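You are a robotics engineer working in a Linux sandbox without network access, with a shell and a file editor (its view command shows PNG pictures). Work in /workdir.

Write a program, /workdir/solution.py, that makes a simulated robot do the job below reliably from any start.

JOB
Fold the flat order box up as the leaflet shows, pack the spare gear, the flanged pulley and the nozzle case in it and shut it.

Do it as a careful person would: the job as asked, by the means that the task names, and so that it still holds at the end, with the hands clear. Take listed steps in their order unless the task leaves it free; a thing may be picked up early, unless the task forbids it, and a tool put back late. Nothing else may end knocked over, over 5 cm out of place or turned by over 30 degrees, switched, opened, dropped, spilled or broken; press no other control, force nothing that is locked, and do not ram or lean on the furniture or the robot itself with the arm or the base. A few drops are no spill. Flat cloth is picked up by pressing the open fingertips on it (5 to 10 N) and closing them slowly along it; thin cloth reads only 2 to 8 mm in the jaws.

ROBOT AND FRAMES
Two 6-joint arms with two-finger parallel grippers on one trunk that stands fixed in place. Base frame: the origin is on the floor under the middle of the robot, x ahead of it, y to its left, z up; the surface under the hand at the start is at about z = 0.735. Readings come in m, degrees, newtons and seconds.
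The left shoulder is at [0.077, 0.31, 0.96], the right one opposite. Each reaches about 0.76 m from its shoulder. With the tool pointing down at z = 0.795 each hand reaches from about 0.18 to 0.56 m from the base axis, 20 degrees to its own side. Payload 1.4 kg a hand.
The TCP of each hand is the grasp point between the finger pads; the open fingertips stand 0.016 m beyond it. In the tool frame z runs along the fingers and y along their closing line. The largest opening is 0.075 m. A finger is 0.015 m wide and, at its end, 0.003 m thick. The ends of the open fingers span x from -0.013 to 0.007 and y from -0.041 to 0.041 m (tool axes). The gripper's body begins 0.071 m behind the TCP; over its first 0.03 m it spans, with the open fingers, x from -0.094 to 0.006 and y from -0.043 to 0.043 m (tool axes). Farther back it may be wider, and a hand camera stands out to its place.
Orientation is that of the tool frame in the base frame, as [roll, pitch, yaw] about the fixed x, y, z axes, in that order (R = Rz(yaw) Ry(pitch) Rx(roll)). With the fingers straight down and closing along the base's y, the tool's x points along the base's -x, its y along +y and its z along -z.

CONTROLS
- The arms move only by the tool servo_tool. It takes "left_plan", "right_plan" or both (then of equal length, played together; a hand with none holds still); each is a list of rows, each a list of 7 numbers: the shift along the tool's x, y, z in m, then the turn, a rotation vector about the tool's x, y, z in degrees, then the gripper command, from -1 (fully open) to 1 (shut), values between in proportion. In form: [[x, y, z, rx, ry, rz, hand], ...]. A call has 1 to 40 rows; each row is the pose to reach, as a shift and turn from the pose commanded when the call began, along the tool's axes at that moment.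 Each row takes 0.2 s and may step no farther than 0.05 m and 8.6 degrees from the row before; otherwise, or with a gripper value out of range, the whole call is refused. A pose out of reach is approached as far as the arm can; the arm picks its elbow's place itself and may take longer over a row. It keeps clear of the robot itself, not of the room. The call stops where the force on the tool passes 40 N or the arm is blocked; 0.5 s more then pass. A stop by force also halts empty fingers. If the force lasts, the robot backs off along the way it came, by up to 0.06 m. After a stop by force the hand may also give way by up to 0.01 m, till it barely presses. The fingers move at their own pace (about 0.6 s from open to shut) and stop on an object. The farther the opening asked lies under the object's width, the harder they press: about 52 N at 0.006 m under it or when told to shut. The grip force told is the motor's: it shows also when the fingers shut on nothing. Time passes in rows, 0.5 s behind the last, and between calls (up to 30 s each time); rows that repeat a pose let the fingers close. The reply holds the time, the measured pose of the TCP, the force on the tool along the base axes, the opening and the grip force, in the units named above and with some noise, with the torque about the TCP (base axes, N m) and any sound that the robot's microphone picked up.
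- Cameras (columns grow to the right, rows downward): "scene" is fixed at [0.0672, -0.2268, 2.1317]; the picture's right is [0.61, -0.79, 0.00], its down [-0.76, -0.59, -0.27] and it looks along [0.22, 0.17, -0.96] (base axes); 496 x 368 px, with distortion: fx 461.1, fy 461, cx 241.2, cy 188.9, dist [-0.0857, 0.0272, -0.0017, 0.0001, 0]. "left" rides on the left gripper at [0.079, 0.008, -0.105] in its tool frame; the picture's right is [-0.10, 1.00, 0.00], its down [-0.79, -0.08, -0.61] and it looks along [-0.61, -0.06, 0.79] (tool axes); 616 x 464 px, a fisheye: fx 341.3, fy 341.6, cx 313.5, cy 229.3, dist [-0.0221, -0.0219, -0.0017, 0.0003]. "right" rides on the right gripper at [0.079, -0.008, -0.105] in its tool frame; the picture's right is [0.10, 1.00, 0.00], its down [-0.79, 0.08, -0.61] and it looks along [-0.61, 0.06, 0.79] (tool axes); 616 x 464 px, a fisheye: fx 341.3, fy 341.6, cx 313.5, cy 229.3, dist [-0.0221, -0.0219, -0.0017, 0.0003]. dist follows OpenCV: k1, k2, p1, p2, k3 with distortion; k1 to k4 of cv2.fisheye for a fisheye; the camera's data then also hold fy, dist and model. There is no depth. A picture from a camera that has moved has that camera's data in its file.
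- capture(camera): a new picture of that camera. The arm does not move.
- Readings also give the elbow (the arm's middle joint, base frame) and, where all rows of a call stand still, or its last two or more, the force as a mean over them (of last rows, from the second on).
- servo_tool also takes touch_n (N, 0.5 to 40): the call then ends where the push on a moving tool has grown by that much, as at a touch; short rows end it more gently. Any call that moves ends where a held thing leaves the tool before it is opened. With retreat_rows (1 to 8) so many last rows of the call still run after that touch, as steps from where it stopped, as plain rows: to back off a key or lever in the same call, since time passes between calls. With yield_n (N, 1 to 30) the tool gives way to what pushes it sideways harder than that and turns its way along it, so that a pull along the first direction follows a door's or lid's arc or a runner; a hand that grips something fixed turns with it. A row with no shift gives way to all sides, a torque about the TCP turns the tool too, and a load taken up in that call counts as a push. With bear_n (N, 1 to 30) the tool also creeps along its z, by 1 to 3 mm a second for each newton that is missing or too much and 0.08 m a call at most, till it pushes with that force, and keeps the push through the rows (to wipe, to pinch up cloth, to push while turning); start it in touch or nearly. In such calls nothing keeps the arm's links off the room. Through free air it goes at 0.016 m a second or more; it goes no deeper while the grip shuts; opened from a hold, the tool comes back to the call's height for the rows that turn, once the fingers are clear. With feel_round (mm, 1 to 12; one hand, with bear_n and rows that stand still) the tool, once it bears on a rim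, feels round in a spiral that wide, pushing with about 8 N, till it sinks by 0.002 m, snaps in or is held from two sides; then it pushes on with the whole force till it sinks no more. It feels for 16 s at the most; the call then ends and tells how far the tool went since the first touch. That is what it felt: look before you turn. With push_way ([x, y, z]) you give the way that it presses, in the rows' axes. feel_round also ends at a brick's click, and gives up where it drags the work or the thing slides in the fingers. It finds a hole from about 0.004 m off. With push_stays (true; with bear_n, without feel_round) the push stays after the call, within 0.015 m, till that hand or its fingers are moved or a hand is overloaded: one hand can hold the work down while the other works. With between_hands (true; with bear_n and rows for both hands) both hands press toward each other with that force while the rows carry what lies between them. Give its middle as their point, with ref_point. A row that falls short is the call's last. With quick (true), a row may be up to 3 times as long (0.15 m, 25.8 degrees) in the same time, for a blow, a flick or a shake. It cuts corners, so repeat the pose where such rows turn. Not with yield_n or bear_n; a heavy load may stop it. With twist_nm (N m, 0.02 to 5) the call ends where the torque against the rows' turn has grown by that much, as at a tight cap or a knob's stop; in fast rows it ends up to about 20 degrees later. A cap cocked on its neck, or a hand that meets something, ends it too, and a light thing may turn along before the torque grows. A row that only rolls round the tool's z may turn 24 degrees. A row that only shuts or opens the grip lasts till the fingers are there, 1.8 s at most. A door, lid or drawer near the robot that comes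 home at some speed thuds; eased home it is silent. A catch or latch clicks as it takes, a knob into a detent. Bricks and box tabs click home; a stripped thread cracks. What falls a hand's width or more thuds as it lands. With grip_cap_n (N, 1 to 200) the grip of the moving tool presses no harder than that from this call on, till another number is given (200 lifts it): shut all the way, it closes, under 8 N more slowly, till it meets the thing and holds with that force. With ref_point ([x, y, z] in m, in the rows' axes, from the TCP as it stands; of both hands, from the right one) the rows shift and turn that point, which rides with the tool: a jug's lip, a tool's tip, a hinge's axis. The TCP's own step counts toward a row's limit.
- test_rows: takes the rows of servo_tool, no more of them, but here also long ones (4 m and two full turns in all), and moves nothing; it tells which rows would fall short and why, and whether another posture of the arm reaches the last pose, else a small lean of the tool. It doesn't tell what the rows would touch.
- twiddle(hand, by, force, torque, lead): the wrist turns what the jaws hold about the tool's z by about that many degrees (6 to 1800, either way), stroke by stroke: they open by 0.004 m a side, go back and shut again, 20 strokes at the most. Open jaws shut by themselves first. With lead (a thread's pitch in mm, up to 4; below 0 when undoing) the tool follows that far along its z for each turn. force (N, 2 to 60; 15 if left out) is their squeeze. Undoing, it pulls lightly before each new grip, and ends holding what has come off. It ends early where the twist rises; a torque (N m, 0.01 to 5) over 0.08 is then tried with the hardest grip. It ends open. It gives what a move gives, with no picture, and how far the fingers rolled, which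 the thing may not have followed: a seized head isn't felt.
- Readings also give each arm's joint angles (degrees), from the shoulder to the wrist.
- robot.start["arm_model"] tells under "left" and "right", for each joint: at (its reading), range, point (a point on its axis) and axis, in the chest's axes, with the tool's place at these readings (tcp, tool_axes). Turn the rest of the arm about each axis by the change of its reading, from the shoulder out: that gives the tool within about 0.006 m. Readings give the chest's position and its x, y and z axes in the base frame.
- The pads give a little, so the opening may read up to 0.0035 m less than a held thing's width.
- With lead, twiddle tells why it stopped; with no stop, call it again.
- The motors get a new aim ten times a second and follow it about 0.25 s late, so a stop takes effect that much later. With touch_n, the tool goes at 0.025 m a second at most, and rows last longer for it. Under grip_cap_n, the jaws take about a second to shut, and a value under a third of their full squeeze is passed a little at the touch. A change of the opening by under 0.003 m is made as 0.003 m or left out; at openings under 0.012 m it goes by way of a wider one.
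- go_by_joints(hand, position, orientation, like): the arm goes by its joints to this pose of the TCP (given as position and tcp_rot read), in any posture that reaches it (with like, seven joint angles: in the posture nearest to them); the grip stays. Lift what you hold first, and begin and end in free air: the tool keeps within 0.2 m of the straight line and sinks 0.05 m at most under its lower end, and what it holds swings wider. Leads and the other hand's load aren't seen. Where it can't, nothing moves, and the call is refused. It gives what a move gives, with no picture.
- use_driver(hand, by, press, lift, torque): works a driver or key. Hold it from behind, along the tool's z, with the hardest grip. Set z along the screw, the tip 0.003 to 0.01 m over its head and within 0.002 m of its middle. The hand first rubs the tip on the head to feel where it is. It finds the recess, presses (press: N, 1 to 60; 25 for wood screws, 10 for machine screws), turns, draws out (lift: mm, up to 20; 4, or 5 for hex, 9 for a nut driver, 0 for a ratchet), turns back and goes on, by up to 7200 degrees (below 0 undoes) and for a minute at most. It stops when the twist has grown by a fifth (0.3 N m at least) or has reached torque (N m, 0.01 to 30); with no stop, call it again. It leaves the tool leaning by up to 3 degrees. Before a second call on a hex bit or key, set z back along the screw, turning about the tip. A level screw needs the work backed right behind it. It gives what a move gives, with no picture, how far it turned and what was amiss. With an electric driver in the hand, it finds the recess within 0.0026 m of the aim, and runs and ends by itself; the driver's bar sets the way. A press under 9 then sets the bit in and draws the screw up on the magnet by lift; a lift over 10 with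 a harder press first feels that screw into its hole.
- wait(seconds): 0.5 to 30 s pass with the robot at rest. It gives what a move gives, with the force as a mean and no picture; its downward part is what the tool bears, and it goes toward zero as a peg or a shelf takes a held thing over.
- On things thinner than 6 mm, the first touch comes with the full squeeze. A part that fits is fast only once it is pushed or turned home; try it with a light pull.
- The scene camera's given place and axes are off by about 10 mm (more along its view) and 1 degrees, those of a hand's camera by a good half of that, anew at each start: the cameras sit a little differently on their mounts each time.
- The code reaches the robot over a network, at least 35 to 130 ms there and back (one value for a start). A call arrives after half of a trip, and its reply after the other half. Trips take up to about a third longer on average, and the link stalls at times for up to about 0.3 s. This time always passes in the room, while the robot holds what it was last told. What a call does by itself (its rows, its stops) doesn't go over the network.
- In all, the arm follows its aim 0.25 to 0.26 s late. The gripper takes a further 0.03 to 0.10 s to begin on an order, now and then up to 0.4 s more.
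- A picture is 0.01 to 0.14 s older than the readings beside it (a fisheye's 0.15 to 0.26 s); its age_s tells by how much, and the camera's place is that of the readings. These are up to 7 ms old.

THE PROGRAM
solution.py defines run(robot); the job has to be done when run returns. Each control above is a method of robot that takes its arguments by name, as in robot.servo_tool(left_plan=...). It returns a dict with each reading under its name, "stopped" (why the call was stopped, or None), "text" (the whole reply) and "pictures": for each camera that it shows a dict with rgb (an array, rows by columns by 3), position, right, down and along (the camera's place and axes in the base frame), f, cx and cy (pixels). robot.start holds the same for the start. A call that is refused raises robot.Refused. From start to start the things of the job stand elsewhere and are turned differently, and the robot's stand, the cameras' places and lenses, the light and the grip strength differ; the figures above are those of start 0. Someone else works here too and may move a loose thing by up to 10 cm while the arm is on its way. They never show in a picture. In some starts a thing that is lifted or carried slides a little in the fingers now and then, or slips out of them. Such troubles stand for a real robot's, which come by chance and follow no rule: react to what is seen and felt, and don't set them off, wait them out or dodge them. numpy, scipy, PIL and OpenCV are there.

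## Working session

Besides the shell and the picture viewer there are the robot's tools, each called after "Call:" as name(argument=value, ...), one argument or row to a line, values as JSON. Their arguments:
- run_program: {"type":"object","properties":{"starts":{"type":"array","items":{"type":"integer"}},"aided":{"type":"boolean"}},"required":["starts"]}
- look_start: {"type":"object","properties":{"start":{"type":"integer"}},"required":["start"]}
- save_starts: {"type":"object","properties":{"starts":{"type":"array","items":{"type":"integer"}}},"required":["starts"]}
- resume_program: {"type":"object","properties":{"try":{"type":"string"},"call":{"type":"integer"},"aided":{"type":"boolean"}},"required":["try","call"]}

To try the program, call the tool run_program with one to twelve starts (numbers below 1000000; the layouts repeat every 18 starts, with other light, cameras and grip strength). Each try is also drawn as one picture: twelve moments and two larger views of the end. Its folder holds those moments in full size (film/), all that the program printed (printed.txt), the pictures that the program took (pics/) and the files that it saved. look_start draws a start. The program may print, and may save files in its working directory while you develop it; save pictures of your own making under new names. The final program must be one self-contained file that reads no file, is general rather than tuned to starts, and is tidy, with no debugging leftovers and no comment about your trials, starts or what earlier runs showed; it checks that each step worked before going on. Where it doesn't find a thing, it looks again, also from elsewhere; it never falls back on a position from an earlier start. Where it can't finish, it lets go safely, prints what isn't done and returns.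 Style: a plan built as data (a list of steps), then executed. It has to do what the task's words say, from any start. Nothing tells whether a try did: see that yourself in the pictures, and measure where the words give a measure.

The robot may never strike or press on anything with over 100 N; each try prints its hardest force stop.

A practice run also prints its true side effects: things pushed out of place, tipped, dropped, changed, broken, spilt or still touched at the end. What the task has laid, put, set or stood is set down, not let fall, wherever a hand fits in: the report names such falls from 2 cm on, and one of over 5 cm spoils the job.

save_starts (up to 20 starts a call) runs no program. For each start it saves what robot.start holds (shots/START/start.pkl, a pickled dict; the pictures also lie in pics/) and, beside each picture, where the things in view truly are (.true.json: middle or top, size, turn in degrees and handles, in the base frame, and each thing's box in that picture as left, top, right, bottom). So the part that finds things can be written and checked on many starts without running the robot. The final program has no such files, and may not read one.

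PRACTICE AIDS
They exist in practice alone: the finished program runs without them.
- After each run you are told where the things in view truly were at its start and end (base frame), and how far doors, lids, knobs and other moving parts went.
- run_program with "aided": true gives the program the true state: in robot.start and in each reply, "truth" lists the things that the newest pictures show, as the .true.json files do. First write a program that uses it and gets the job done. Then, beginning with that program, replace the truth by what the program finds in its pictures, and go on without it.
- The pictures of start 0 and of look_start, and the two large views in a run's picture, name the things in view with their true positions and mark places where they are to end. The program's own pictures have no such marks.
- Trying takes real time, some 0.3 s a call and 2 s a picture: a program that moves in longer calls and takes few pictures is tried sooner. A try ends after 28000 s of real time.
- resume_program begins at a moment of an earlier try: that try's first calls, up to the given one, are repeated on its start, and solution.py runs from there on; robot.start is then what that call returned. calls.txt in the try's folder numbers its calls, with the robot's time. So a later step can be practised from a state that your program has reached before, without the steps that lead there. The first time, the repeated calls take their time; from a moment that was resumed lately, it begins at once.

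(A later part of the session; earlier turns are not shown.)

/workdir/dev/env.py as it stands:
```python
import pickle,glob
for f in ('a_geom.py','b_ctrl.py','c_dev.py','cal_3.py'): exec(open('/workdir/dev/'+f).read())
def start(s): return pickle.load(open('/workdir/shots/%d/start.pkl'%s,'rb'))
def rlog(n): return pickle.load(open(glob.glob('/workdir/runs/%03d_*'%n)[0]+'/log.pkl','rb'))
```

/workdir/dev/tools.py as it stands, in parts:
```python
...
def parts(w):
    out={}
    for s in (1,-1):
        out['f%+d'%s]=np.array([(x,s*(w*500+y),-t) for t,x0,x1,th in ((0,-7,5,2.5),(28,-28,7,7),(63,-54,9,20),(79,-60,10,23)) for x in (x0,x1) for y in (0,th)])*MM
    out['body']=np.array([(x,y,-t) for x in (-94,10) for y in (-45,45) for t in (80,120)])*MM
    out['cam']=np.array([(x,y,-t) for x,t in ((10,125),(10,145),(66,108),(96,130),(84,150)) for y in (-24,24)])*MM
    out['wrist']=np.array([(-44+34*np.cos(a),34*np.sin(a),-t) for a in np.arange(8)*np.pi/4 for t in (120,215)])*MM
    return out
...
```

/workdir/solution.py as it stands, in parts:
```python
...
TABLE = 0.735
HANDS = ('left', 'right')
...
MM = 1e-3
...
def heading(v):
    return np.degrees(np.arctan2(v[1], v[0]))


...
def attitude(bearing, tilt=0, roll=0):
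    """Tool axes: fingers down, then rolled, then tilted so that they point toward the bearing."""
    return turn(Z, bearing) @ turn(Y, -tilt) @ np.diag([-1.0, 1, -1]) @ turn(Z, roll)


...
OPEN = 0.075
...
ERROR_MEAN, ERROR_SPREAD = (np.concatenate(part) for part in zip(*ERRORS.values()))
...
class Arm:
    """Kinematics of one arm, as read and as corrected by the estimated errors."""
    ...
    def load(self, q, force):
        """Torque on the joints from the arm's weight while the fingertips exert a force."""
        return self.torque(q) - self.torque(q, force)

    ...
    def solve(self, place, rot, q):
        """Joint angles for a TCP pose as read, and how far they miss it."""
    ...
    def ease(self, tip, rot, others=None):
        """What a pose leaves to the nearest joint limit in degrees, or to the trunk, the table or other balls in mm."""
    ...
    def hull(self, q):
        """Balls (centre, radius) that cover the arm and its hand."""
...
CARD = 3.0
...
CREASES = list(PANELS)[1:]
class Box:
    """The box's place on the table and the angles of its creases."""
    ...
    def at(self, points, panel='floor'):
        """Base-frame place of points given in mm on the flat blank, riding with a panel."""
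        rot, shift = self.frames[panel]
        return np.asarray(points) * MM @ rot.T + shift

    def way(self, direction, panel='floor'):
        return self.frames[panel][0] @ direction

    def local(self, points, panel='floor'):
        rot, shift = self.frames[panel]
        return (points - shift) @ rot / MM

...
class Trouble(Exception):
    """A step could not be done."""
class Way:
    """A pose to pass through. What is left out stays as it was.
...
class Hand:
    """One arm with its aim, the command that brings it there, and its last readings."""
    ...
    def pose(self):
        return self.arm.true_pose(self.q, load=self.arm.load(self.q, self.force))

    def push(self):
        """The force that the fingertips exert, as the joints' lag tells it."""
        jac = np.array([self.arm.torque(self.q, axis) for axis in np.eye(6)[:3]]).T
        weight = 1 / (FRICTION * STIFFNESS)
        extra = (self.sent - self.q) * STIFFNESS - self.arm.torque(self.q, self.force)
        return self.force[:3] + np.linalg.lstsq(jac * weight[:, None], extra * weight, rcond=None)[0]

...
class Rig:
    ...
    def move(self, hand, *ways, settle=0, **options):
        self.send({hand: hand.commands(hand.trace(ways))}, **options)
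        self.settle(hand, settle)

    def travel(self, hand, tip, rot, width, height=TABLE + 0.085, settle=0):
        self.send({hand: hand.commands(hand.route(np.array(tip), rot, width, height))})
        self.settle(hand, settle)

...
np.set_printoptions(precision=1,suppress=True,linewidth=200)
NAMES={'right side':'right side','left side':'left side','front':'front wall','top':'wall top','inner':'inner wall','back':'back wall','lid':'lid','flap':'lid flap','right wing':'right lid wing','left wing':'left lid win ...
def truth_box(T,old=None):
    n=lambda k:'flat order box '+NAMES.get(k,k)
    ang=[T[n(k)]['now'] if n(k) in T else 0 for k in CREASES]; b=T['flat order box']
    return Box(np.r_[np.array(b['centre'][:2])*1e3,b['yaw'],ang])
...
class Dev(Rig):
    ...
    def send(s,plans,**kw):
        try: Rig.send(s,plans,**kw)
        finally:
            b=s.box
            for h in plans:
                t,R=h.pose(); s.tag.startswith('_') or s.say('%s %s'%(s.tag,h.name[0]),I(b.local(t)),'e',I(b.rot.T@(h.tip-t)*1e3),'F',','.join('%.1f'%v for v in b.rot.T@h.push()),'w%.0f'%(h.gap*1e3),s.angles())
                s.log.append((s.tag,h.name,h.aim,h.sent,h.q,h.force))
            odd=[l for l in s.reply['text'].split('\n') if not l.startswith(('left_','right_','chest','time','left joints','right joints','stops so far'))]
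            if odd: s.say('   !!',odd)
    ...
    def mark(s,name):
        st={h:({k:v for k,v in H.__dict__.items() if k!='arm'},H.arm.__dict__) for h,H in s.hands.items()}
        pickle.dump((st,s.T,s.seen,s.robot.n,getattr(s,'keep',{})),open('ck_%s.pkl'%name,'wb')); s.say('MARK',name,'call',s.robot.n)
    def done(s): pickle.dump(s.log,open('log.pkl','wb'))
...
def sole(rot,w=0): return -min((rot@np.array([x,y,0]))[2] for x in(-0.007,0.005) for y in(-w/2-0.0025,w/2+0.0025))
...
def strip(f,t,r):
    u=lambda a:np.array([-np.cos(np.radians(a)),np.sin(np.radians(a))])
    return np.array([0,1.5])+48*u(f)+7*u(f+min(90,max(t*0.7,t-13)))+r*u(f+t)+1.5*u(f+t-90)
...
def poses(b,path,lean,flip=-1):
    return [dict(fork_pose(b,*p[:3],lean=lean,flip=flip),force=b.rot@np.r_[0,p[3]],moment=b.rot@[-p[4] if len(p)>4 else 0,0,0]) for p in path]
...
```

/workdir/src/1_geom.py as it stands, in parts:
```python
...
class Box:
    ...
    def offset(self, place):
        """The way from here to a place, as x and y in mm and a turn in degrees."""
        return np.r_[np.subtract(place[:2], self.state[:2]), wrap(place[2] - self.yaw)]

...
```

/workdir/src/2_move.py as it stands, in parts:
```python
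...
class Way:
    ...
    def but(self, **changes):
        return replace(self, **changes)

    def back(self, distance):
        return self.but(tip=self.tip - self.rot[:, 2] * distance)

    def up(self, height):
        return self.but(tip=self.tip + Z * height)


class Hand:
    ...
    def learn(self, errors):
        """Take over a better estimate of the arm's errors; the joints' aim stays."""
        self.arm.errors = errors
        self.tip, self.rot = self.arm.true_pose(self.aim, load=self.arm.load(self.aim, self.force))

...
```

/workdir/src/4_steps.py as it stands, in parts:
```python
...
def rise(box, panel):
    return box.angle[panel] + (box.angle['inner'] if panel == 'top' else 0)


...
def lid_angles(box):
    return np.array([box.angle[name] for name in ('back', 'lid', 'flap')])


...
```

```bash
cd /workdir/src && cat > 3_see.py <<'E'


# ---------------------------------------------------------------- what is known

ARM = {'left': slice(0, len(ERROR_MEAN)), 'right': slice(len(ERROR_MEAN), 2 * len(ERROR_MEAN))}
BOX = slice(2 * len(ERROR_MEAN), 2 * len(ERROR_MEAN) + 3 + len(CREASES))
ANGLE = {name: BOX.start + 3 + index for index, name in enumerate(CREASES)}


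class Belief:
    """The errors of both arms and the state of the box, with their covariance."""

    def __init__(self):
        self.mean = np.r_[ERROR_MEAN, ERROR_MEAN, np.zeros(3 + len(CREASES))]
        self.cov = np.diag(np.r_[ERROR_SPREAD, ERROR_SPREAD, np.full(3 + len(CREASES), 0.2)] ** 2)

    def reset(self, index, mean, spread):
        """Forget what is known of some values."""
        index = np.arange(len(self.mean))[index]
        self.cov[index], self.cov[:, index] = 0, 0
        self.mean[index], self.cov[index, index] = mean, np.square(spread)

    def loosen(self, index, spread):
        self.cov[index, index] += np.square(spread)

    def spread(self, index):
        return np.sqrt(np.diag(self.cov)[index])
E
cat > 5_plan.py <<'E'


# ---------------------------------------------------------------- packing

def grasp_pose(centre, base, across, tilt):
    """Fingers round a part that lies at the height base, closing along the heading across."""
    rot = attitude(across - 90, tilt)
    return Way(np.r_[centre[:2], base + 0.009] + rot[:, 2] * (0.007 - sole(rot)) / -rot[2, 2], rot)


def pack(job, name, spot):
    """Pick a part up with the left hand and set it down on a spot of the box's floor."""
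    hand, size, height = job.left, PARTS[name][0], TABLE + 0.1
    job.park(job.right)
    job.release(hand)
    centre, base, yaw = job.find(name)

    def goal(across, tilt):
        return grasp_pose(job.box.at([*spot, 0]), TABLE + CARD * MM, across, tilt)

    radial = heading(centre - hand.arm.points[0])
    grips = (yaw, yaw + 180) if size > 0.05 else (radial + 70, radial + 90, radial + 110)
    turns = (0, 180) if size > 0.05 else (-180, -200, -160)
    grip, tilt, turned = job.choose(
        hand, product(grips, range(0, 35, 5), turns),
        lambda grip, tilt, turned: [way.up(lift) for lift in (0, 0.08) for way in
                                    (grasp_pose(centre, base, grip, tilt), goal(job.box.yaw + turned, tilt))],
        cost=lambda grip, tilt, turned: 0.1 * tilt + 0.05 * abs(turned % 180 - 90 * (turned % 180 > 0)), enough=12)
    job.travel(hand, grasp_pose(centre, base, grip, tilt).back(0.04).but(width=OPEN), height, settle=1)
    centre, base, yaw = job.find(name, near=True)
    job.move(hand, grasp_pose(centre, base, grip, tilt).but(pace=0.008), Way(width=0, rows=4))
    down = goal(job.box.yaw + turned, tilt)
    job.travel(hand, down.back(0.025), height, settle=2)
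    job.move(hand, down.but(pace=0.006), Way(force=-3 * Z, rows=2), Way(width=size + 0.012, force=SLACK, rows=3))
    job.move(hand, down.back(0.03), down.back(0.03).up(0.05).but(width=OPEN))
    job.look(hand)
    job.find(name, near=True)


# ---------------------------------------------------------------- the robot at work

PARKS = {'left': Way(np.array([0.3, 0.22, 0.93]), attitude(-20, 5), OPEN),
         'right': Way(np.array([0.27, -0.44, 0.95]), attitude(-30), OPEN)}
PARTS = {'spare gear': (0.043,), 'flanged pulley': (0.044,), 'nozzle case': (0.06,)}


class Job(Rig):
    """The arms, what they hold and what is known."""

    def __init__(self, robot):
        super().__init__(robot)
        self.belief, self.holds, self.parts = Belief(), {}, {}

    @property
    def box(self):
        return Box(self.belief.mean[BOX])

    def other(self, hand):
        return self.left if hand is self.right else self.right

    def expect(self, angles=(), place=None, shift=2.5, loosen=()):
        """Note what a step should have brought about: {crease: (angle, spread)}, and the box's new place."""
        for name, (angle, spread) in dict(angles).items():
            self.belief.reset([ANGLE[name]], angle, spread)
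        for name, spread in dict(loosen).items():
            self.belief.loosen(ANGLE[name], spread)
        if place is not None:
            self.belief.mean[BOX][:3] += self.box.offset(place)
        self.belief.loosen(BOX.start + np.arange(3), shift * np.array([1, 1, 0.5]))

    def choose(self, hand, options, poses, cost=lambda *option: 0, enough=20):
        """The option whose poses leave the arm the most room."""
        others = self.other(hand).arm.hull(self.other(hand).q)
        room, option = max((min(enough, *(hand.arm.ease(way.tip, way.rot, others) for way in poses(*option)))
                            - cost(*option), option) for option in options)
        self.chosen = room, option
        return option

    def near(self, hand, way, height=None, within=0.012):
        """Go to a pose near the work and look from there."""
        before = self.box
        self.holds.pop(hand, None)
        self.travel(hand, way, height or before.top() + 0.035)
        self.look(hand)
        if np.linalg.norm(self.box.local(before.at([90, 75, 0])) - [90, 75, 0]) * MM > within:
            raise Trouble('the box has moved')

    def view(self, hand, panel):
        self.look(hand)

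    def release(self, hand):
        """Take a hand off what it holds."""
        held = self.holds.pop(hand, 'park')
        if held == 'wall':
            self.move(hand, Way(width=0.04, force=SLACK, rows=3), hand.way().back(0.07))
        elif held != 'park':
            self.move(hand, Way(force=SLACK), hand.way().up(0.05))
        if held != 'park':
            self.expect()

    def park(self, hand):
        if self.holds.get(hand) != 'park':
            self.release(hand)
            self.travel(hand, PARKS[hand.name], TABLE + 0.1 if hand is self.left else self.box.top() + 0.035)
            self.holds[hand] = 'park'

    def bring(self, place):
        """See to it that the box lies at a place."""
        for _ in range(4):
            if np.all(np.abs(self.box.offset(place)) < [12, 12, 6]):
                return
            (carry_tray if self.clicks >= 2 else slide_blank)(self, place)
        raise Trouble('the box does not come to its place')


# ---------------------------------------------------------------- the plan

@dataclass
class Step:
    name: str
    place: tuple
    action: object
    args: tuple
    done: object
    tries: int = 3


def reaches(panel, angle):
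    return lambda job: rise(job.box, panel) >= angle


def packed(name):
    return lambda job: name in job.parts and np.all(np.abs(job.box.local(job.parts[name][0])[:2]) < [70, 55])


ASKEW, SQUARE, WINGS, FACING = (420, -185, 140), (400, -156, 195), (440, -125, 133), (395, -100, 174)
HOLD_LEFT, HOLD_RIGHT = ((-60, -160, CARD), 50, 45), ((68, -160, CARD), 75, 48, 45)

PLAN = [
    Step('start the left side', ASKEW, prise, ('left side',), reaches('left side', 29), 5),
    Step('start the right side', SQUARE, prise, ('right side',), reaches('right side', 29), 5),
    Step('fold the left side up', SQUARE, fold_side, ('left side',), reaches('left side', 84)),
    Step('fold the right side up', SQUARE, fold_side, ('right side',), reaches('right side', 84)),
    Step('fold the right front ear in', SQUARE, fold_ear, ('right front ear', 0, -1, 158, HOLD_LEFT),
         reaches('right front ear', 77)),
    Step('fold the right back ear in', SQUARE, fold_ear, ('right back ear', 0, 1, 160, HOLD_LEFT),
         reaches('right back ear', 81)),
    Step('fold the left back ear in', SQUARE, fold_ear, ('left back ear', -5, 1, 156, HOLD_LEFT),
         reaches('left back ear', 81)),
    Step('fold the left front ear in', SQUARE, fold_ear, ('left front ear', -7, -1, 152, HOLD_RIGHT),
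         reaches('left front ear', 75)),
    Step('start the inner wall', SQUARE, prise, ('top',), reaches('top', 9)),
    Step('curl the inner wall up', SQUARE, curl_front, (), reaches('top', 48)),
    Step('lift the front wall', SQUARE, lift_front, (), reaches('front', 27)),
    Step('roll the front wall over the ears', SQUARE, roll_front, (), reaches('top', 160)),
    Step('press the tabs home', SQUARE, seat_tabs, (), lambda job: job.clicks >= 2),
    Step('raise the back wall and the lid', SQUARE, raise_lid, (),
         lambda job: lid_angles(job.box)[:2].sum() > 58),
    Step('fold the right wing in', WINGS, fold_wing, ('right wing',), reaches('right wing', 62)),
    Step('fold the left wing in', WINGS, fold_wing, ('left wing',), reaches('left wing', 62)),
    Step('set the left wing', WINGS, nip_wing, ('left wing',), reaches('left wing', 88)),
    Step('set the right wing', WINGS, nip_wing, ('right wing',), reaches('right wing', 88)),
    Step('fold the flap', FACING, fold_flap, (), reaches('flap', 44)),
    Step('pack the spare gear', FACING, pack, ('spare gear', (42, 27)), packed('spare gear')),
    Step('pack the flanged pulley', FACING, pack, ('flanged pulley', (-42, 27)), packed('flanged pulley')),
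    Step('pack the nozzle case', FACING, pack, ('nozzle case', (0, -24)), packed('nozzle case')),
    Step('shut the lid', FACING, shut_lid, (), lambda job: lid_angles(job.box)[:2].sum() > 174),
]


def perform(job, step):
    for _ in range(step.tries):
        if step.done(job):
            return True
        job.bring(step.place)
        step.action(job, *step.args)
    return step.done(job)


def work(job, plan):
    for index, step in enumerate(plan):
        if not perform(job, step):
            return plan[index:]
    job.park(job.left)
    job.park(job.right)
    return []
E
cat > z_dev.py <<'E'


# ================================================================ development harness
import pickle,time,traceback
np.set_printoptions(precision=1,suppress=True,linewidth=200)
NAMES={'front':'front wall','top':'wall top','inner':'inner wall','back':'back wall','flap':'lid flap','right wing':'right lid wing','left wing':'left lid wing'}
AB=dict(zip(CREASES,'f t i b l fl rs rfe rbe rw ls lfe lbe lw'.split()))
def truth_state(T):
    n=lambda k:'flat order box '+NAMES.get(k,k); b=T['flat order box']
    return np.r_[np.array(b['centre'][:2])*1e3,b['yaw']%360,[T[n(k)]['now'] if n(k) in T else 0 for k in CREASES]]
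I=lambda v:','.join('%d'%round(x) for x in v)
OPT=dict(cheat=False,dry=False,cal=None,resume=None,verbose=False,stop=None)
class Count:
    def __init__(s,r): s.r=r; s.n=0; s.start=r.start; s.Refused=r.Refused
    def __getattr__(s,k):
        def f(**a): s.n+=1; return getattr(s.r,k)(**a)
        return f
Base=Job
class Dev(Base):
    def __init__(s,robot):
        s.T={}; s.seen=[]; s.looks=[]; s.index=0; s.shown=None
        if not OPT['resume']: Base.__init__(s,robot); s.note(robot.start); return
        d,H,bel,holds,robot.n=pickle.loads(OPT['resume']); s.__dict__.update(d); s.robot=robot; s.reply=robot.start; s.hands={}; s.looks=[]
        for h in HANDS:
            x=s.hands[h]=Hand.__new__(Hand); x.__dict__.update(H[h][0]); x.arm=Arm.__new__(Arm); x.arm.__dict__.update(H[h][1])
        s.left,s.right=s.hands['left'],s.hands['right']; s.belief=Belief(); s.belief.__dict__.update(bel); s.holds={s.hands[h]:v for h,v in holds.items()}
        s.take(robot.wait(seconds=0.5))
    def mark(s,name):
        d={k:v for k,v in s.__dict__.items() if k not in('robot','hands','left','right','belief','holds','reply','looks','last')}
        H={h:({k:v for k,v in x.__dict__.items() if k!='arm'},x.arm.__dict__) for h,x in s.hands.items()}
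        pickle.dump((d,H,s.belief.__dict__,{h.name:v for h,v in s.holds.items()},s.robot.n),open('ck_%s.pkl'%name,'wb'))
    def note(s,r):
        t=r.get('truth')
        if t:
            if isinstance(t,dict): t=t.get('things',t)
            s.seen=[x['name'] for x in t]
            for x in t: s.T[x['name']]=x
    def take(s,r):
        Base.take(s,r); s.note(r)
        odd=[l for l in r['text'].split('\n') if not l.startswith(('left_','right_','chest','time','left joints','right joints','stops so far'))]
        if odd: say('   !!',' | '.join(odd)[:200])
    def changes(s):
        if 'flat order box' not in s.T: return ''
        t=truth_state(s.T); old=s.shown if s.shown is not None else t*0; out=''
        if np.abs(t-old)[:3].max()>1.5: out+='@%s '%I(t[:3]); old[:3]=t[:3]
        for i,k in enumerate(CREASES):
            if abs(t[3+i]-old[3+i])>1.5: out+='%s=%.0f '%(AB[k],t[3+i]); old[3+i]=t[3+i]
        s.shown=old; tl=s.T['flat order box']['tilt']
        return out+('t%d'%tl if tl>1 else '')
    def send(s,plans,**kw):
        try: Base.send(s,plans,**kw)
        finally:
            if OPT['verbose']:
                for h in plans:
                    t=h.pose()[0]; b=s.box; say('    ',h.name[0],I(b.local(t)),'e',I(b.rot.T@(h.tip-t)*1e3),'F',I(b.rot.T@h.push()),'w%.0f'%(h.gap*1e3),s.changes())
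    def choose(s,hand,*a,**k):
        o=Base.choose(s,hand,*a,**k); (OPT['dry'] or OPT['verbose'] or s.chosen[0]<3) and say('   #',hand.name,'%.0f'%s.chosen[0],o); return o
    def cheat(s):
        if not OPT['dry']: s.belief.mean[BOX]=truth_state(s.T)
    def look(s,hand,*a,**k):
        if not OPT['cheat']: return Base.look(s,hand,*a,**k)
        s.take(s.robot.capture(camera=hand.name)); s.record(hand); s.cheat(); OPT['dry'] or say('  look',hand.name[0],s.changes())
    def record(s,hand):
        s.looks.append(dict(hand=hand.name,step=s.index,q={h:x.q for h,x in s.hands.items()},force={h:x.force for h,x in s.hands.items()},gap={h:x.gap for h,x in s.hands.items()},mean=s.belief.mean.copy(),cov=s.belief.cov.copy(),T=dict(s.T),seen=s.seen,n=s.robot.n))
        if OPT['cheat']: s.belief.cov[BOX]*=0.1; s.belief.cov[:,BOX]*=0.1
    def find(s,name,near=False):
        if OPT['dry'] and near and name in s.parts and s.left.tip[1]<0: s.T[name]['centre']=[*s.left.tip[:2]+[0.01,-0.01],0.747]; s.T[name]['centre'][:2]=s.box.origin[:2]
        if near: s.look(s.left)
        t=s.T[name]; s.parts[name]=r=np.array(t['centre']),t['centre'][2]-0.008,t['yaw']; return r
LOG=open('log.txt','w')
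def say(*a): print(*a,file=LOG,flush=True)
plain=perform
def perform(job,step):
    job.index=PLAN.index(step); job.mark('%02d'%job.index); say('%02d %s (call %d, %ds)'%(job.index,step.name,job.robot.n,job.reply['time']),job.changes())
    if job.index==OPT['stop']: raise Trouble('stop')
    return plain(job,step)
def run(robot):
    job=Dev(Count(robot))
    try:
        if OPT['cheat'] and not OPT['resume']:
            job.belief.mean[BOX]=truth_state(job.T)
            key=min(OPT['cal'],key=lambda k:np.linalg.norm(np.subtract(k,robot.start['right_position'])))
            for h in HANDS: job.belief.mean[ARM[h]]=OPT['cal'][key][h]; job.hands[h].learn(np.array(OPT['cal'][key][h]))
        say('LEFT',[s.name for s in work(job,PLAN[job.index:])][:1],job.changes())
    except Exception as e:
        say('TROUBLE',e if isinstance(e,Trouble) else traceback.format_exc(),job.changes()); OPT['dry'] or robot.capture(camera='scene')
    pickle.dump(job.looks,open('looks.pkl','wb'))
E
cat > /workdir/b.py <<'E'
# b.py [key=value ...] [resume=RUN:START:STEP] : build solution.py for development; "final" builds the plain program
import sys,glob,pickle
src=''.join(open(f).read() for f in sorted(glob.glob('/workdir/src/[0-9]_*.py')))
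if sys.argv[1:]!=['final']:
    src+=open('/workdir/src/z_dev.py').read(); o={}
    for a in sys.argv[1:]:
        k,v=a.split('=',1)
        if k=='resume':
            r,s,m=v.split(':'); f=glob.glob('/workdir/runs/%03d_start%s/ck_%s.pkl'%(int(r),s or '*',m))[0]; o[k]=open(f,'rb').read(); print(f.split('/')[-2],'call',pickle.loads(o[k])[-1])
        elif k=='extra': src+=open(v).read()
        else: o[k]=eval(v)
    if o.get('cheat'):
        o['cal']={tuple(map(float,pickle.load(open('/workdir/shots/%d/start.pkl'%s,'rb'))['right_position'])):{h:[round(float(x),3) for x in e] for h,e in pickle.load(open('/workdir/dev/cal_%d.pkl'%s,'rb')).items()} for s in(3,7,12)}
    src+='OPT.update(%r)\n'%o
open('/workdir/solution.py','w').write(src)
E
cat > /workdir/dry.py <<'E'
import sys,pickle,json,os,numpy as np
os.makedirs('/tmp/dry',exist_ok=True); os.chdir('/tmp/dry')
N={'__name__':'__main__'}; exec(open('/workdir/solution.py').read(),N)
from scipy.spatial.transform import Rotation
S=int(sys.argv[1]) if len(sys.argv)>1 else 3
T={}; exec(open('/workdir/dev/tools.py').read(),T)
class Fake:
    class Refused(Exception): pass
    def __init__(s):
        s.start=pickle.load(open('/workdir/shots/%d/start.pkl'%S,'rb')); s.start['truth']=sum((json.load(open('/workdir/shots/%d/pics/000_%s.true.json'%(S,c)))['things'] for c in('scene','left','right')),[])
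        s.r=dict(s.start); s.r['text']='time'; s.r.pop('truth'); s.arm={h:N['Arm'](s.start,h) for h in N['HANDS']}; s.n=0
    def servo_tool(s,**k):
        s.r=dict(s.r); s.n+=1; near=99; bad=None; s.r['text']='time'
        for h in N['HANDS']:
            pl=k.get(h+'_plan')
            if not pl: continue
            p,R=N['read_pose'](s.r,h); q=np.array(s.r[h+'_joint angles'])[N['JOINTS']]
            for row in pl:
                o='left' if h=='right' else 'right'; ap=T['apart'](*sum(([q,0.04] if x==h else [np.array(s.r[o+'_joint angles'])[N['JOINTS']],s.r[o+'_gripper_width']] for x in('left','right')),[])); near=min(near,ap)
                row=np.array(row); p2=p+R@row[:3]; R2=R@N['from_vector'](row[3:6]); q,m=s.arm[h].solve(p2,R2,q)
                if m>1e-3 or (q<s.arm[h].low).any() or (q>s.arm[h].high).any(): bad=(h,(p2*1e3).round(),q.round())
            s.r[h+'_position']=p2; s.r[h+'_tcp_rot']=Rotation.from_matrix(R2).as_euler('xyz',degrees=True); s.r[h+'_joint angles']=np.insert(q,2,0); s.r[h+'_gripper_width']=max(0.009 if h=='left' else 0,(1-row[6])/2*0.075)
        if near<24: N['say']('   ** call',s.n,'apart %d'%near)
        if bad: N['say']('   ** out of reach',*bad)
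        return s.r
    def capture(s,camera): return dict(s.r,pictures=s.start['pictures'])
    def wait(s,seconds): return s.r
N['OPT'].update(dry=True,cheat=True,resume=None,verbose=False)
old=N['seat_tabs']
def seat(job): job.clicks=2; old(job)
for st in N['PLAN']:
    if st.action is old: st.action=seat
r=Fake(); N['run'](r); print('dry run: calls',r.n)
out=''
for l in open('log.txt'): out+=('\n'+l.split('(')[0][:30] if l[0]!=' ' and l[0].isdigit() else ' '+l.strip())
print(out)
E
cd /workdir; python3 b.py cheat=1; time python3 dry.py
```

```text
dry run: calls 203

00 start the left side  # right 20 (0, 0, 300, 0) # right 25 (45, 0, -1) # right 25 (45, 0, -1)
01 start the right side  # right 20 (0, 0, 270, 0) # right 20 (0, 0, -1) # right 19 (0, 0, -1)
02 fold the left side up  # right 18 (0, 0, 0, 1)
03 fold the right side up  # right 18 (0, -10, -15, -1)
04 fold the right front ear in
05 fold the right back ear in 
06 fold the left back ear in 
07 fold the left front ear in 
08 start the inner wall  # right 25 (18, 0, 1)
09 curl the inner wall up 
10 lift the front wall 
11 roll the front wall over th
12 press the tabs home  # left 12 (180, 20, 90)
13 raise the back wall and the # right 16 (50, -45, 1)
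14 fold the right wing in  # right 18 (15, -1) ** call 140 apart 21
15 fold the left wing in  # right 17 (8, 1)
16 set the left wing 
17 set the right wing 
18 fold the flap  # right 9 (0, -55, 1)
19 pack the spare gear  # left 10 (np.float64(82.3340010298158), 15, -180)
20 pack the flanged pulley  # left 9 (np.float64(89.11167146631838), 30, -180)
21 pack the nozzle case  # left 10 (106.0, 15, 180)
22 shut the lid  LEFT []
real	0m8.710s
user	0m8.406s
sys	0m0.123s
```

```bash
cd /workdir; python3 b.py cheat=1 verbose=1
```

```text
(no output)
```

Call:
run_program(
  starts=[3,7,12],
  aided=true,
)

```text
start 3: the program ran to its end; ended at 9 s after 4 calls; force stops 0; side effects: none; picture: runs/066_start3/film.png
truly, at the start (base frame, m): flat order box middle [0.489, -0.182, 0.736], turned 177.0 degrees; spare gear middle [0.403, 0.12, 0.754], turned -78.0 degrees; flat order box inside top [0.489, -0.184, 0.738], turned 177.0 degrees; flanged pulley middle [0.484, 0.138, 0.754], turned -78.0 degrees; nozzle case middle [0.565, 0.156, 0.754], turned -74.0 degrees; flat order box right side middle [0.373, -0.176, 0.736], turned to 0.0 degrees (shut 90.0, open 0.0); flat order box right front ear middle [0.379, -0.074, 0.736], turned to -0.0 degrees (shut 90.0, open 0.0); flat order box right back ear middle [0.368, -0.276, 0.736], turned to 0.0 degrees (shut 90.0, open 0.0); flat order box front wall middle [0.494, -0.082, 0.736], turned to -0.0 degrees (shut 90.0, open 0.0); flat order box wall top middle [0.496, -0.054, 0.736], turned to -0.0 degrees (shut 90.0, open 0.0); flat order box inner wall middle [0.497, -0.028, 0.736], turned to 0.0 degrees (shut 90.0, open 0.0); flat order box back wall middle [0.483, -0.283, 0.736],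 turned to -0.0 degrees (shut 90.0, open 0.0); flat order box right lid wing middle [0.373, -0.376, 0.736], turned to 0.0 degrees (shut 90.0, open 0.0); flat order box lid middle [0.478, -0.378, 0.736], turned to 0.0 degrees (shut 90.0, open 0.0); flat order box left side middle [0.604, -0.189, 0.736], turned to 0.0 degrees (shut 90.0, open 0.0); flat order box left front ear middle [0.61, -0.087, 0.736], turned to -0.0 degrees (shut 90.0, open 0.0)
truly, at the end (base frame, m): flat order box middle [0.489, -0.182, 0.736], turned 177.0 degrees; spare gear middle [0.403, 0.12, 0.754], turned -78.0 degrees; flat order box inside top [0.489, -0.184, 0.738], turned 177.0 degrees; flanged pulley middle [0.484, 0.138, 0.754], turned -78.0 degrees; nozzle case middle [0.565, 0.156, 0.754], turned -74.0 degrees; flat order box front wall middle [0.494, -0.082, 0.736], turned to -0.0 degrees (shut 90.0, open 0.0); flat order box back wall middle [0.483, -0.283, 0.736], turned to -0.0 degrees (shut 90.0, open 0.0); flat order box left side middle [0.604, -0.189, 0.736], turned to 0.0 degrees (shut 90.0, open 0.0); flat order box right side middle [0.373, -0.176, 0.736], turned to 0.0 degrees (shut 90.0, open 0.0); flat order box wall top middle [0.496, -0.054, 0.736], turned to -0.0 degrees (shut 90.0, open 0.0); flat order box inner wall middle [0.497, -0.028, 0.736], turned to 0.0 degrees (shut 90.0, open 0.0); flat order box left front ear middle [0.61, -0.087, 0.736], turned to -0.0 degrees (shut 90.0, open 0.0); flat order box right front ear middle [0.379, -0.074, 0.736], turned to -0.0 degrees (shut 90.0, open 0.0); flat order box left back ear middle [0.599, -0.289, 0.736], turned to 0.0 degrees (shut 90.0, open 0.0); flat order box right back ear middle [0.368, -0.276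, 0.736], turned to 0.0 degrees (shut 90.0, open 0.0); flat order box lid middle [0.478, -0.378, 0.736], turned to 0.0 degrees (shut 90.0, open 0.0)
truly, parts that move: flat order box right side turns from 90 (shut) to 0 (open) degrees: 0 at the start, 0 to 0 on the way, 0 at the end; flat order box right front ear turns from 90 (shut) to 0 (open) degrees: -0 at the start, -0 to -0 on the way, -0 at the end; flat order box right back ear turns from 90 (shut) to 0 (open) degrees: 0 at the start, 0 to 0 on the way, 0 at the end; flat order box front wall turns from 90 (shut) to 0 (open) degrees: -0 at the start, -0 to -0 on the way, -0 at the end; flat order box wall top turns from 90 (shut) to 0 (open) degrees: -0 at the start, -0 to -0 on the way, -0 at the end; flat order box inner wall turns from 90 (shut) to 0 (open) degrees: 0 at the start, 0 to 0 on the way, 0 at the end; flat order box back wall turns from 90 (shut) to 0 (open) degrees: -0 at the start, -0 to -0 on the way, -0 at the end; flat order box right lid wing turns from 90 (shut) to 0 (open) degrees: 0 at the start, 0 to 0 on the way, 0 at the end

start 7: the program ran to its end; ended at 7 s after 4 calls; force stops 0; side effects: none; picture: runs/066_start7/film.png
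truly, at the start (base frame, m): flat order box middle [0.505, -0.191, 0.736], turned 164.0 degrees; spare gear middle [0.437, 0.154, 0.754], turned -96.0 degrees; flat order box inside top [0.505, -0.193, 0.738], turned 164.0 degrees; flanged pulley middle [0.52, 0.145, 0.754], turned -96.0 degrees; nozzle case middle [0.602, 0.135, 0.754], turned -92.0 degrees; flat order box right side middle [0.394, -0.16, 0.736], turned to 0.0 degrees (shut 90.0, open 0.0); order board middle [0.515, 0.145, 0.74], turned -96.0 degrees; flat order box right back ear middle [0.367, -0.256, 0.736], turned to 0.0 degrees (shut 90.0, open 0.0); flat order box right front ear middle [0.423, -0.061, 0.736], turned to -0.0 degrees (shut 90.0, open 0.0); flat order box right lid wing middle [0.349, -0.354, 0.736], turned to 0.0 degrees (shut 90.0, open 0.0); flat order box back wall middle [0.478, -0.288, 0.736], turned to -0.0 degrees (shut 90.0, open 0.0); flat order box front wall middle [0.533, -0.095, 0.736], turned to -0.0 degrees (shut 90.0, open 0.0); flat order box wall top middle [0.541, -0.068, 0.736], turned to -0.0 degrees (shut 90.0, open 0.0); flat order box inner wall middle [0.548, -0.042, 0.736], turned to 0.0 degrees (shut 90.0, open 0.0); flat order box lid middle [0.451, -0.38, 0.736], turned to 0.0 degrees (shut 90.0, open 0.0); flat order box left side middle [0.617, -0.223, 0.736], turned to 0.0 degrees (shut 90.0, open 0.0)
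truly, at the end (base frame, m): flat order box middle [0.505, -0.191, 0.736], turned 164.0 degrees; spare gear middle [0.437, 0.154, 0.754], turned -96.0 degrees; flat order box inside top [0.505, -0.193, 0.738], turned 164.0 degrees; flanged pulley middle [0.52, 0.145, 0.754], turned -96.0 degrees; nozzle case middle [0.602, 0.135, 0.754], turned -92.0 degrees; flat order box front wall middle [0.533, -0.095, 0.736], turned to -0.0 degrees (shut 90.0, open 0.0); flat order box back wall middle [0.478, -0.288, 0.736], turned to -0.0 degrees (shut 90.0, open 0.0); flat order box right side middle [0.394, -0.16, 0.736], turned to 0.0 degrees (shut 90.0, open 0.0); flat order box left side middle [0.617, -0.223, 0.736], turned to 0.0 degrees (shut 90.0, open 0.0); flat order box wall top middle [0.541, -0.068, 0.736], turned to -0.0 degrees (shut 90.0, open 0.0); flat order box inner wall middle [0.548, -0.042, 0.736], turned to 0.0 degrees (shut 90.0, open 0.0); flat order box right front ear middle [0.423, -0.061, 0.736], turned to -0.0 degrees (shut 90.0, open 0.0); flat order box left front ear middle [0.645, -0.125, 0.736], turned to -0.0 degrees (shut 90.0, open 0.0); flat order box right back ear middle [0.367, -0.256, 0.736], turned to 0.0 degrees (shut 90.0, open 0.0); flat order box left back ear middle [0.589, -0.32, 0.736], turned to 0.0 degrees (shut 90.0, open 0.0); flat order box lid middle [0.451, -0.38, 0.736], turned to 0.0 degrees (shut 90.0, open 0.0)
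truly, parts that move: flat order box right side turns from 90 (shut) to 0 (open) degrees: 0 at the start, 0 to 0 on the way, 0 at the end; flat order box right back ear turns from 90 (shut) to 0 (open) degrees: 0 at the start, 0 to 0 on the way, 0 at the end; flat order box right front ear turns from 90 (shut) to 0 (open) degrees: -0 at the start, -0 to -0 on the way, -0 at the end; flat order box right lid wing turns from 90 (shut) to 0 (open) degrees: 0 at the start, 0 to 0 on the way, 0 at the end; flat order box back wall turns from 90 (shut) to 0 (open) degrees: -0 at the start, -0 to -0 on the way, -0 at the end; flat order box front wall turns from 90 (shut) to 0 (open) degrees: -0 at the start, -0 to -0 on the way, -0 at the end; flat order box wall top turns from 90 (shut) to 0 (open) degrees: -0 at the start, -0 to -0 on the way, -0 at the end; flat order box inner wall turns from 90 (shut) to 0 (open) degrees: 0 at the start, 0 to 0 on the way, 0 at the end

start 12: the program ran to its end; ended at 7 s after 4 calls; force stops 0; side effects: none; picture: runs/066_start12/film.png
truly, at the start (base frame, m): flat order box middle [0.458, -0.189, 0.736], turned -150.0 degrees; spare gear middle [0.406, 0.13, 0.754], turned -88.0 degrees; flat order box inside top [0.459, -0.191, 0.738], turned -150.0 degrees; flanged pulley middle [0.489, 0.132, 0.754], turned -88.0 degrees; nozzle case middle [0.572, 0.135, 0.754], turned -84.0 degrees; flat order box right side middle [0.358, -0.247, 0.736], turned to 0.0 degrees (shut 90.0, open 0.0); flat order box right front ear middle [0.307, -0.158, 0.736], turned to -0.0 degrees (shut 90.0, open 0.0); flat order box front wall middle [0.408, -0.102, 0.736], turned to -0.0 degrees (shut 90.0, open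 0.0); flat order box right back ear middle [0.409, -0.334, 0.736], turned to 0.0 degrees (shut 90.0, open 0.0); flat order box wall top middle [0.394, -0.078, 0.736], turned to -0.0 degrees (shut 90.0, open 0.0); flat order box back wall middle [0.509, -0.276, 0.736], turned to -0.0 degrees (shut 90.0, open 0.0); flat order box inner wall middle [0.381, -0.055, 0.736], turned to 0.0 degrees (shut 90.0, open 0.0); flat order box left side middle [0.559, -0.131, 0.736], turned to 0.0 degrees (shut 90.0, open 0.0); flat order box left front ear middle [0.507, -0.043, 0.736], turned to -0.0 degrees (shut 90.0, open 0.0); flat order box right lid wing middle [0.467, -0.414, 0.736], turned to 0.0 degrees (shut 90.0, open 0.0); flat order box lid middle [0.557, -0.359, 0.736], turned to 0.0 degrees (shut 90.0, open 0.0)
truly, at the end (base frame, m): flat order box middle [0.458, -0.189, 0.736], turned -150.0 degrees; spare gear middle [0.406, 0.13, 0.754], turned -88.0 degrees; flat order box inside top [0.459, -0.191, 0.738], turned -150.0 degrees; flanged pulley middle [0.489, 0.132, 0.754], turned -88.0 degrees; nozzle case middle [0.572, 0.135, 0.754], turned -84.0 degrees; flat order box back wall middle [0.509, -0.276, 0.736], turned to -0.0 degrees (shut 90.0, open 0.0); flat order box front wall middle [0.408, -0.102, 0.736], turned to -0.0 degrees (shut 90.0, open 0.0); flat order box left side middle [0.559, -0.131, 0.736], turned to 0.0 degrees (shut 90.0, open 0.0); flat order box right side middle [0.358, -0.247, 0.736], turned to 0.0 degrees (shut 90.0, open 0.0); flat order box wall top middle [0.394, -0.078, 0.736], turned to -0.0 degrees (shut 90.0, open 0.0); flat order box left back ear middle [0.609, -0.218, 0.736], turned to 0.0 degrees (shut 90.0, open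 0.0); flat order box right back ear middle [0.409, -0.334, 0.736], turned to 0.0 degrees (shut 90.0, open 0.0); flat order box left front ear middle [0.507, -0.043, 0.736], turned to -0.0 degrees (shut 90.0, open 0.0); flat order box right front ear middle [0.307, -0.158, 0.736], turned to -0.0 degrees (shut 90.0, open 0.0); flat order box inner wall middle [0.381, -0.055, 0.736], turned to 0.0 degrees (shut 90.0, open 0.0); flat order box lid middle [0.557, -0.359, 0.736], turned to 0.0 degrees (shut 90.0, open 0.0)
truly, parts that move: flat order box right side turns from 90 (shut) to 0 (open) degrees: 0 at the start, 0 to 0 on the way, 0 at the end; flat order box right front ear turns from 90 (shut) to 0 (open) degrees: -0 at the start, -0 to -0 on the way, -0 at the end; flat order box front wall turns from 90 (shut) to 0 (open) degrees: -0 at the start, -0 to -0 on the way, -0 at the end; flat order box right back ear turns from 90 (shut) to 0 (open) degrees: 0 at the start, 0 to 0 on the way, 0 at the end; flat order box wall top turns from 90 (shut) to 0 (open) degrees: -0 at the start, -0 to -0 on the way, -0 at the end; flat order box back wall turns from 90 (shut) to 0 (open) degrees: -0 at the start, -0 to -0 on the way, -0 at the end; flat order box inner wall turns from 90 (shut) to 0 (open) degrees: 0 at the start, 0 to 0 on the way, 0 at the end; flat order box left side turns from 90 (shut) to 0 (open) degrees: 0 at the start, 0 to 0 on the way, 0 at the end
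```

```bash
cd /workdir; cat runs/066_start*/log.txt | cut -c1-200
```

```text
00 start the left side (call 0, 0s) @458,-189,210 
     l -68,-433,196 e 1,-1,-1 F 0,0,-1 w75 
   # right 20 (0, 0, 240, 0)
     r -2,0,33 e 2,0,0 F 0,0,-1 w75 
TROUBLE Traceback (most recent call last):
  File "solution.py", line 1364, in run
    say('LEFT',[s.name for s in work(job,PLAN[job.index:])][:1],job.changes())
                                ~~~~^^^^^^^^^^^^^^^^^^^^^^
  File "solution.py", line 1276, in work
    if not perform(job, step):
           ~~~~~~~^^^^^^^^^^^
  File "solution.py", line 1356, in perform
    return plain(job,step)
  File "solution.py", line 1269, in perform
    job.bring(step.place)
    ~~~~~~~~~^^^^^^^^^^^^
  File "solution.py", line 1206, in bring
    (carry_tray if self.clicks >= 2 else slide_blank)(self, place)
    ~~~~~~~~~~~~~~~~~~~~~~~~~~~~~~~~~~~~~~~~~~~~~~~~~^^^^^^^^^^^^^
  File "solution.py", line 704, in slide_blank
    job.near(hand, pose(job.box, *option).up(0.03), within=0.03)
    ~~~~~~~~^^^^^^^^^^^^^^^^^^^^^^^^^^^^^^^^^^^^^^^^^^^^^^^^^^^^
  File "solution.py", line 1178, in near
    self.look(hand)
    ~~~~~~~~~^^^^^^
  File "solution.py", line 1342, in look
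    s.take(s.robot.capture(camera=hand.name)); s.record(hand); s.cheat(); OPT['dry'] or say('  look',hand.name[0],s.changes())
    ~~~~~~^^^^^^^^^^^^^^^^^^^^^^^^^^^^^^^^^^^
  File "solution.py", line 1319, in take
    Base.take(s,r); s.note(r)
    ~~~~~~~~~^^^^^
  File "solution.py", line 516, in take
    hand.sense(reply)
    ~~~~~~~~~~^^^^^^^
  File "solution.py", line 402, in sense
    self.q = self.arm.solve(*read_pose(reply, self.name), np.array(reply[self.name + '_joint angles'])[JOINTS])[0]
                             ~~~~~~~~~^^^^^^^^^^^^^^^^^^
  File "solution.py", line 102, in read_pose
    rot = Rotation.from_euler('xyz', reply[hand + '_tcp_rot'], degrees=True).as_matrix()
                                     ~~~~~^^^^^^^^^^^^^^^^^^^
KeyError: 'left_tcp_rot'
 
00 start the left side (call 0, 0s) @489,-182,177 
     l 210,-390,195 e -1,-1,0 F 0,0,1 w75 
   # right 20 (0, 0, 300, 0)
     r 0,-1,34 e 0,1,-1 F 0,0,-2 w75 
TROUBLE Traceback (most recent call last):
  File "solution.py", line 1364, in run
    say('LEFT',[s.name for s in work(job,PLAN[job.index:])][:1],job.changes())
                                ~~~~^^^^^^^^^^^^^^^^^^^^^^
  File "solution.py", line 1276, in work
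    if not perform(job, step):
           ~~~~~~~^^^^^^^^^^^
  File "solution.py", line 1356, in perform
    return plain(job,step)
  File "solution.py", line 1269, in perform
    job.bring(step.place)
    ~~~~~~~~~^^^^^^^^^^^^
  File "solution.py", line 1206, in bring
    (carry_tray if self.clicks >= 2 else slide_blank)(self, place)
    ~~~~~~~~~~~~~~~~~~~~~~~~~~~~~~~~~~~~~~~~~~~~~~~~~^^^^^^^^^^^^^
  File "solution.py", line 704, in slide_blank
    job.near(hand, pose(job.box, *option).up(0.03), within=0.03)
    ~~~~~~~~^^^^^^^^^^^^^^^^^^^^^^^^^^^^^^^^^^^^^^^^^^^^^^^^^^^^
  File "solution.py", line 1178, in near
    self.look(hand)
    ~~~~~~~~~^^^^^^
  File "solution.py", line 1342, in look
    s.take(s.robot.capture(camera=hand.name)); s.record(hand); s.cheat(); OPT['dry'] or say('  look',hand.name[0],s.changes())
    ~~~~~~^^^^^^^^^^^^^^^^^^^^^^^^^^^^^^^^^^^
  File "solution.py", line 1319, in take
    Base.take(s,r); s.note(r)
    ~~~~~~~~~^^^^^
  File "solution.py", line 516, in take
    hand.sense(reply)
    ~~~~~~~~~~^^^^^^^
  File "solution.py", line 402, in sense
    self.q = self.arm.solve(*read_pose(reply, self.name), np.array(reply[self.name + '_joint angles'])[JOINTS])[0]
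                             ~~~~~~~~~^^^^^^^^^^^^^^^^^^
  File "solution.py", line 102, in read_pose
    rot = Rotation.from_euler('xyz', reply[hand + '_tcp_rot'], degrees=True).as_matrix()
                                     ~~~~~^^^^^^^^^^^^^^^^^^^
KeyError: 'left_tcp_rot'
 
00 start the left side (call 0, 0s) @505,-191,164 
     l 310,-339,196 e 1,0,-1 F 0,0,-2 w75 
   # right 20 (0, 0, 300, 0)
     r -1,-2,34 e 1,2,-1 F -1,0,-2 w75 
TROUBLE Traceback (most recent call last):
  File "solution.py", line 1364, in run
    say('LEFT',[s.name for s in work(job,PLAN[job.index:])][:1],job.changes())
                                ~~~~^^^^^^^^^^^^^^^^^^^^^^
  File "solution.py", line 1276, in work
    if not perform(job, step):
           ~~~~~~~^^^^^^^^^^^
  File "solution.py", line 1356, in perform
    return plain(job,step)
  File "solution.py", line 1269, in perform
    job.bring(step.place)
    ~~~~~~~~~^^^^^^^^^^^^
  File "solution.py", line 1206, in bring
    (carry_tray if self.clicks >= 2 else slide_blank)(self, place)
    ~~~~~~~~~~~~~~~~~~~~~~~~~~~~~~~~~~~~~~~~~~~~~~~~~^^^^^^^^^^^^^
  File "solution.py", line 704, in slide_blank
    job.near(hand, pose(job.box, *option).up(0.03), within=0.03)
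    ~~~~~~~~^^^^^^^^^^^^^^^^^^^^^^^^^^^^^^^^^^^^^^^^^^^^^^^^^^^^
  File "solution.py", line 1178, in near
    self.look(hand)
    ~~~~~~~~~^^^^^^
  File "solution.py", line 1342, in look
    s.take(s.robot.capture(camera=hand.name)); s.record(hand); s.cheat(); OPT['dry'] or say('  look',hand.name[0],s.changes())
    ~~~~~~^^^^^^^^^^^^^^^^^^^^^^^^^^^^^^^^^^^
  File "solution.py", line 1319, in take
    Base.take(s,r); s.note(r)
    ~~~~~~~~~^^^^^
  File "solution.py", line 516, in take
    hand.sense(reply)
    ~~~~~~~~~~^^^^^^^
  File "solution.py", line 402, in sense
    self.q = self.arm.solve(*read_pose(reply, self.name), np.array(reply[self.name + '_joint angles'])[JOINTS])[0]
                             ~~~~~~~~~^^^^^^^^^^^^^^^^^^
  File "solution.py", line 102, in read_pose
    rot = Rotation.from_euler('xyz', reply[hand + '_tcp_rot'], degrees=True).as_matrix()
                                     ~~~~~^^^^^^^^^^^^^^^^^^^
KeyError: 'left_tcp_rot'
 
```

```bash
cd /workdir; python3 - <<'P'
s=open('src/z_dev.py').read()
s=s.replace("s.take(s.robot.capture(camera=hand.name)); s.record","s.note(s.robot.capture(camera=hand.name)); s.record")
s=s.replace("else traceback.format_exc()","else ' '.join(l.strip() for l in traceback.format_exc().split('\\n') if l.strip(' ~^'))[-420:]")
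open('src/z_dev.py','w').write(s)
P
python3 b.py cheat=1 verbose=1
```

```text
(no output)
```

Call:
run_program(
  starts=[7],
  aided=true,
)

```text
start 7: the program ran to its end; ended at 41 s after 22 calls; force stops 0; side effects: none; picture: runs/067_start7/film.png
truly, at the start (base frame, m): flat order box middle [0.505, -0.191, 0.736], turned 164.0 degrees; spare gear middle [0.437, 0.154, 0.754], turned -96.0 degrees; flat order box inside top [0.505, -0.193, 0.738], turned 164.0 degrees; flanged pulley middle [0.52, 0.145, 0.754], turned -96.0 degrees; nozzle case middle [0.602, 0.135, 0.754], turned -92.0 degrees; flat order box right side middle [0.394, -0.16, 0.736], turned to 0.0 degrees (shut 90.0, open 0.0); order board middle [0.515, 0.145, 0.74], turned -96.0 degrees; flat order box right back ear middle [0.367, -0.256, 0.736], turned to 0.0 degrees (shut 90.0, open 0.0); flat order box right front ear middle [0.423, -0.061, 0.736], turned to -0.0 degrees (shut 90.0, open 0.0); flat order box right lid wing middle [0.349, -0.354, 0.736], turned to 0.0 degrees (shut 90.0, open 0.0); flat order box back wall middle [0.478, -0.288, 0.736], turned to -0.0 degrees (shut 90.0, open 0.0); flat order box front wall middle [0.533, -0.095, 0.736], turned to -0.0 degrees (shut 90.0, open 0.0); flat order box wall top middle [0.541, -0.068, 0.736], turned to -0.0 degrees (shut 90.0, open 0.0); flat order box inner wall middle [0.548, -0.042, 0.736], turned to 0.0 degrees (shut 90.0, open 0.0); flat order box lid middle [0.451, -0.38, 0.736], turned to 0.0 degrees (shut 90.0, open 0.0); flat order box left side middle [0.617, -0.223, 0.736], turned to 0.0 degrees (shut 90.0, open 0.0)
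truly, at the end (base frame, m): flat order box middle [0.425, -0.18, 0.736], turned 161.0 degrees; spare gear middle [0.437, 0.154, 0.754], turned -96.0 degrees; flat order box inside top [0.424, -0.181, 0.738], turned 161.0 degrees; flanged pulley middle [0.52, 0.145, 0.754], turned -96.0 degrees; nozzle case middle [0.602, 0.135, 0.754], turned -92.0 degrees; flat order box back wall middle [0.392, -0.275, 0.737], turned to 0.0 degrees (shut 90.0, open 0.0); flat order box front wall middle [0.457, -0.084, 0.737], turned to 0.0 degrees (shut 90.0, open 0.0); flat order box right side middle [0.315, -0.142, 0.737], turned to 0.1 degrees (shut 90.0, open 0.0); flat order box left side middle [0.534, -0.217, 0.737], turned to 0.1 degrees (shut 90.0, open 0.0); flat order box wall top middle [0.466, -0.058, 0.737], turned to -0.0 degrees (shut 90.0, open 0.0); flat order box right back ear middle [0.283, -0.237, 0.737], turned to 0.1 degrees (shut 90.0, open 0.0); flat order box left back ear middle [0.502, -0.312, 0.737], turned to 0.2 degrees (shut 90.0, open 0.0); flat order box right front ear middle [0.349, -0.046, 0.737], turned to 0.0 degrees (shut 90.0, open 0.0); flat order box left front ear middle [0.567, -0.12, 0.737], turned to 0.0 degrees (shut 90.0, open 0.0); flat order box inner wall middle [0.475, -0.033, 0.737], turned to -0.0 degrees (shut 90.0, open 0.0); flat order box lid middle [0.362, -0.366, 0.737], turned to -0.0 degrees (shut 90.0, open 0.0)
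truly, parts that move: flat order box right side turns from 90 (shut) to 0 (open) degrees: 0 at the start, 0 to 0.1 on the way, 0.1 at the end; flat order box right back ear turns from 90 (shut) to 0 (open) degrees: 0 at the start, 0 to 0.1 on the way, 0.1 at the end; flat order box right front ear turns from 90 (shut) to 0 (open) degrees: -0 at the start, -0 to -0 on the way, 0 at the end; flat order box right lid wing turns from 90 (shut) to 0 (open) degrees: 0 at the start, 0 to 0 on the way, 0 at the end; flat order box back wall turns from 90 (shut) to 0 (open) degrees: -0 at the start, -0 to -0 on the way, 0 at the end; flat order box front wall turns from 90 (shut) to 0 (open) degrees: -0 at the start, -0 to 0.2 on the way, 0 at the end; flat order box wall top turns from 90 (shut) to 0 (open) degrees: -0 at the start, -0 to -0 on the way, -0 at the end; flat order box inner wall turns from 90 (shut) to 0 (open) degrees: 0 at the start, 0 to 0 on the way, -0 at the end
```

```bash
cd /workdir; cat runs/067_start*/log.txt | cut -c1-160 | head -90
```

```text
00 start the left side (call 0, 0s) @505,-191,164 
     l 310,-338,196 e 0,0,-1 F 0,0,-1 w75 
   # right 20 (0, 0, 300, 0)
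     r 0,-2,34 e 0,2,-1 F -1,1,-2 w75 
  look r 
     r 74,8,6 e 9,10,-3 F 1,1,-6 w75 @439,-168,165 
     r 85,20,71 e -2,-2,2 F 0,-1,4 w75 
  look r 
   # right 20 (0, 0, 300, 0)
     r 0,1,33 e 0,-1,0 F 0,0,0 w75 
  look r 
     r 13,18,5 e 0,3,-2 F 0,0,-11 w75 @428,-176,162 
     r 15,22,71 e -2,-1,2 F 0,0,2 w75 
  look r 
   # right 20 (0, 0, 300, 0)
     r 0,1,34 e 0,-1,-1 F 0,0,0 w75 
  look r 
     r 5,7,5 e 0,5,-2 F 0,1,-12 w75 @426,-180,161 
     r 8,13,71 e -2,-1,2 F 0,0,2 w75 
  look r 
   # right 20 (0, 0, 300, 0)
     r -2,0,34 e 2,0,-1 F 0,0,-1 w75 
  look r 
     r -1,7,5 e 5,0,-2 F 0,0,-11 w75 
     r 3,11,72 e 1,-4,1 F 1,-1,3 w75 
  look r 
TROUBLE the box does not come to its place 
```

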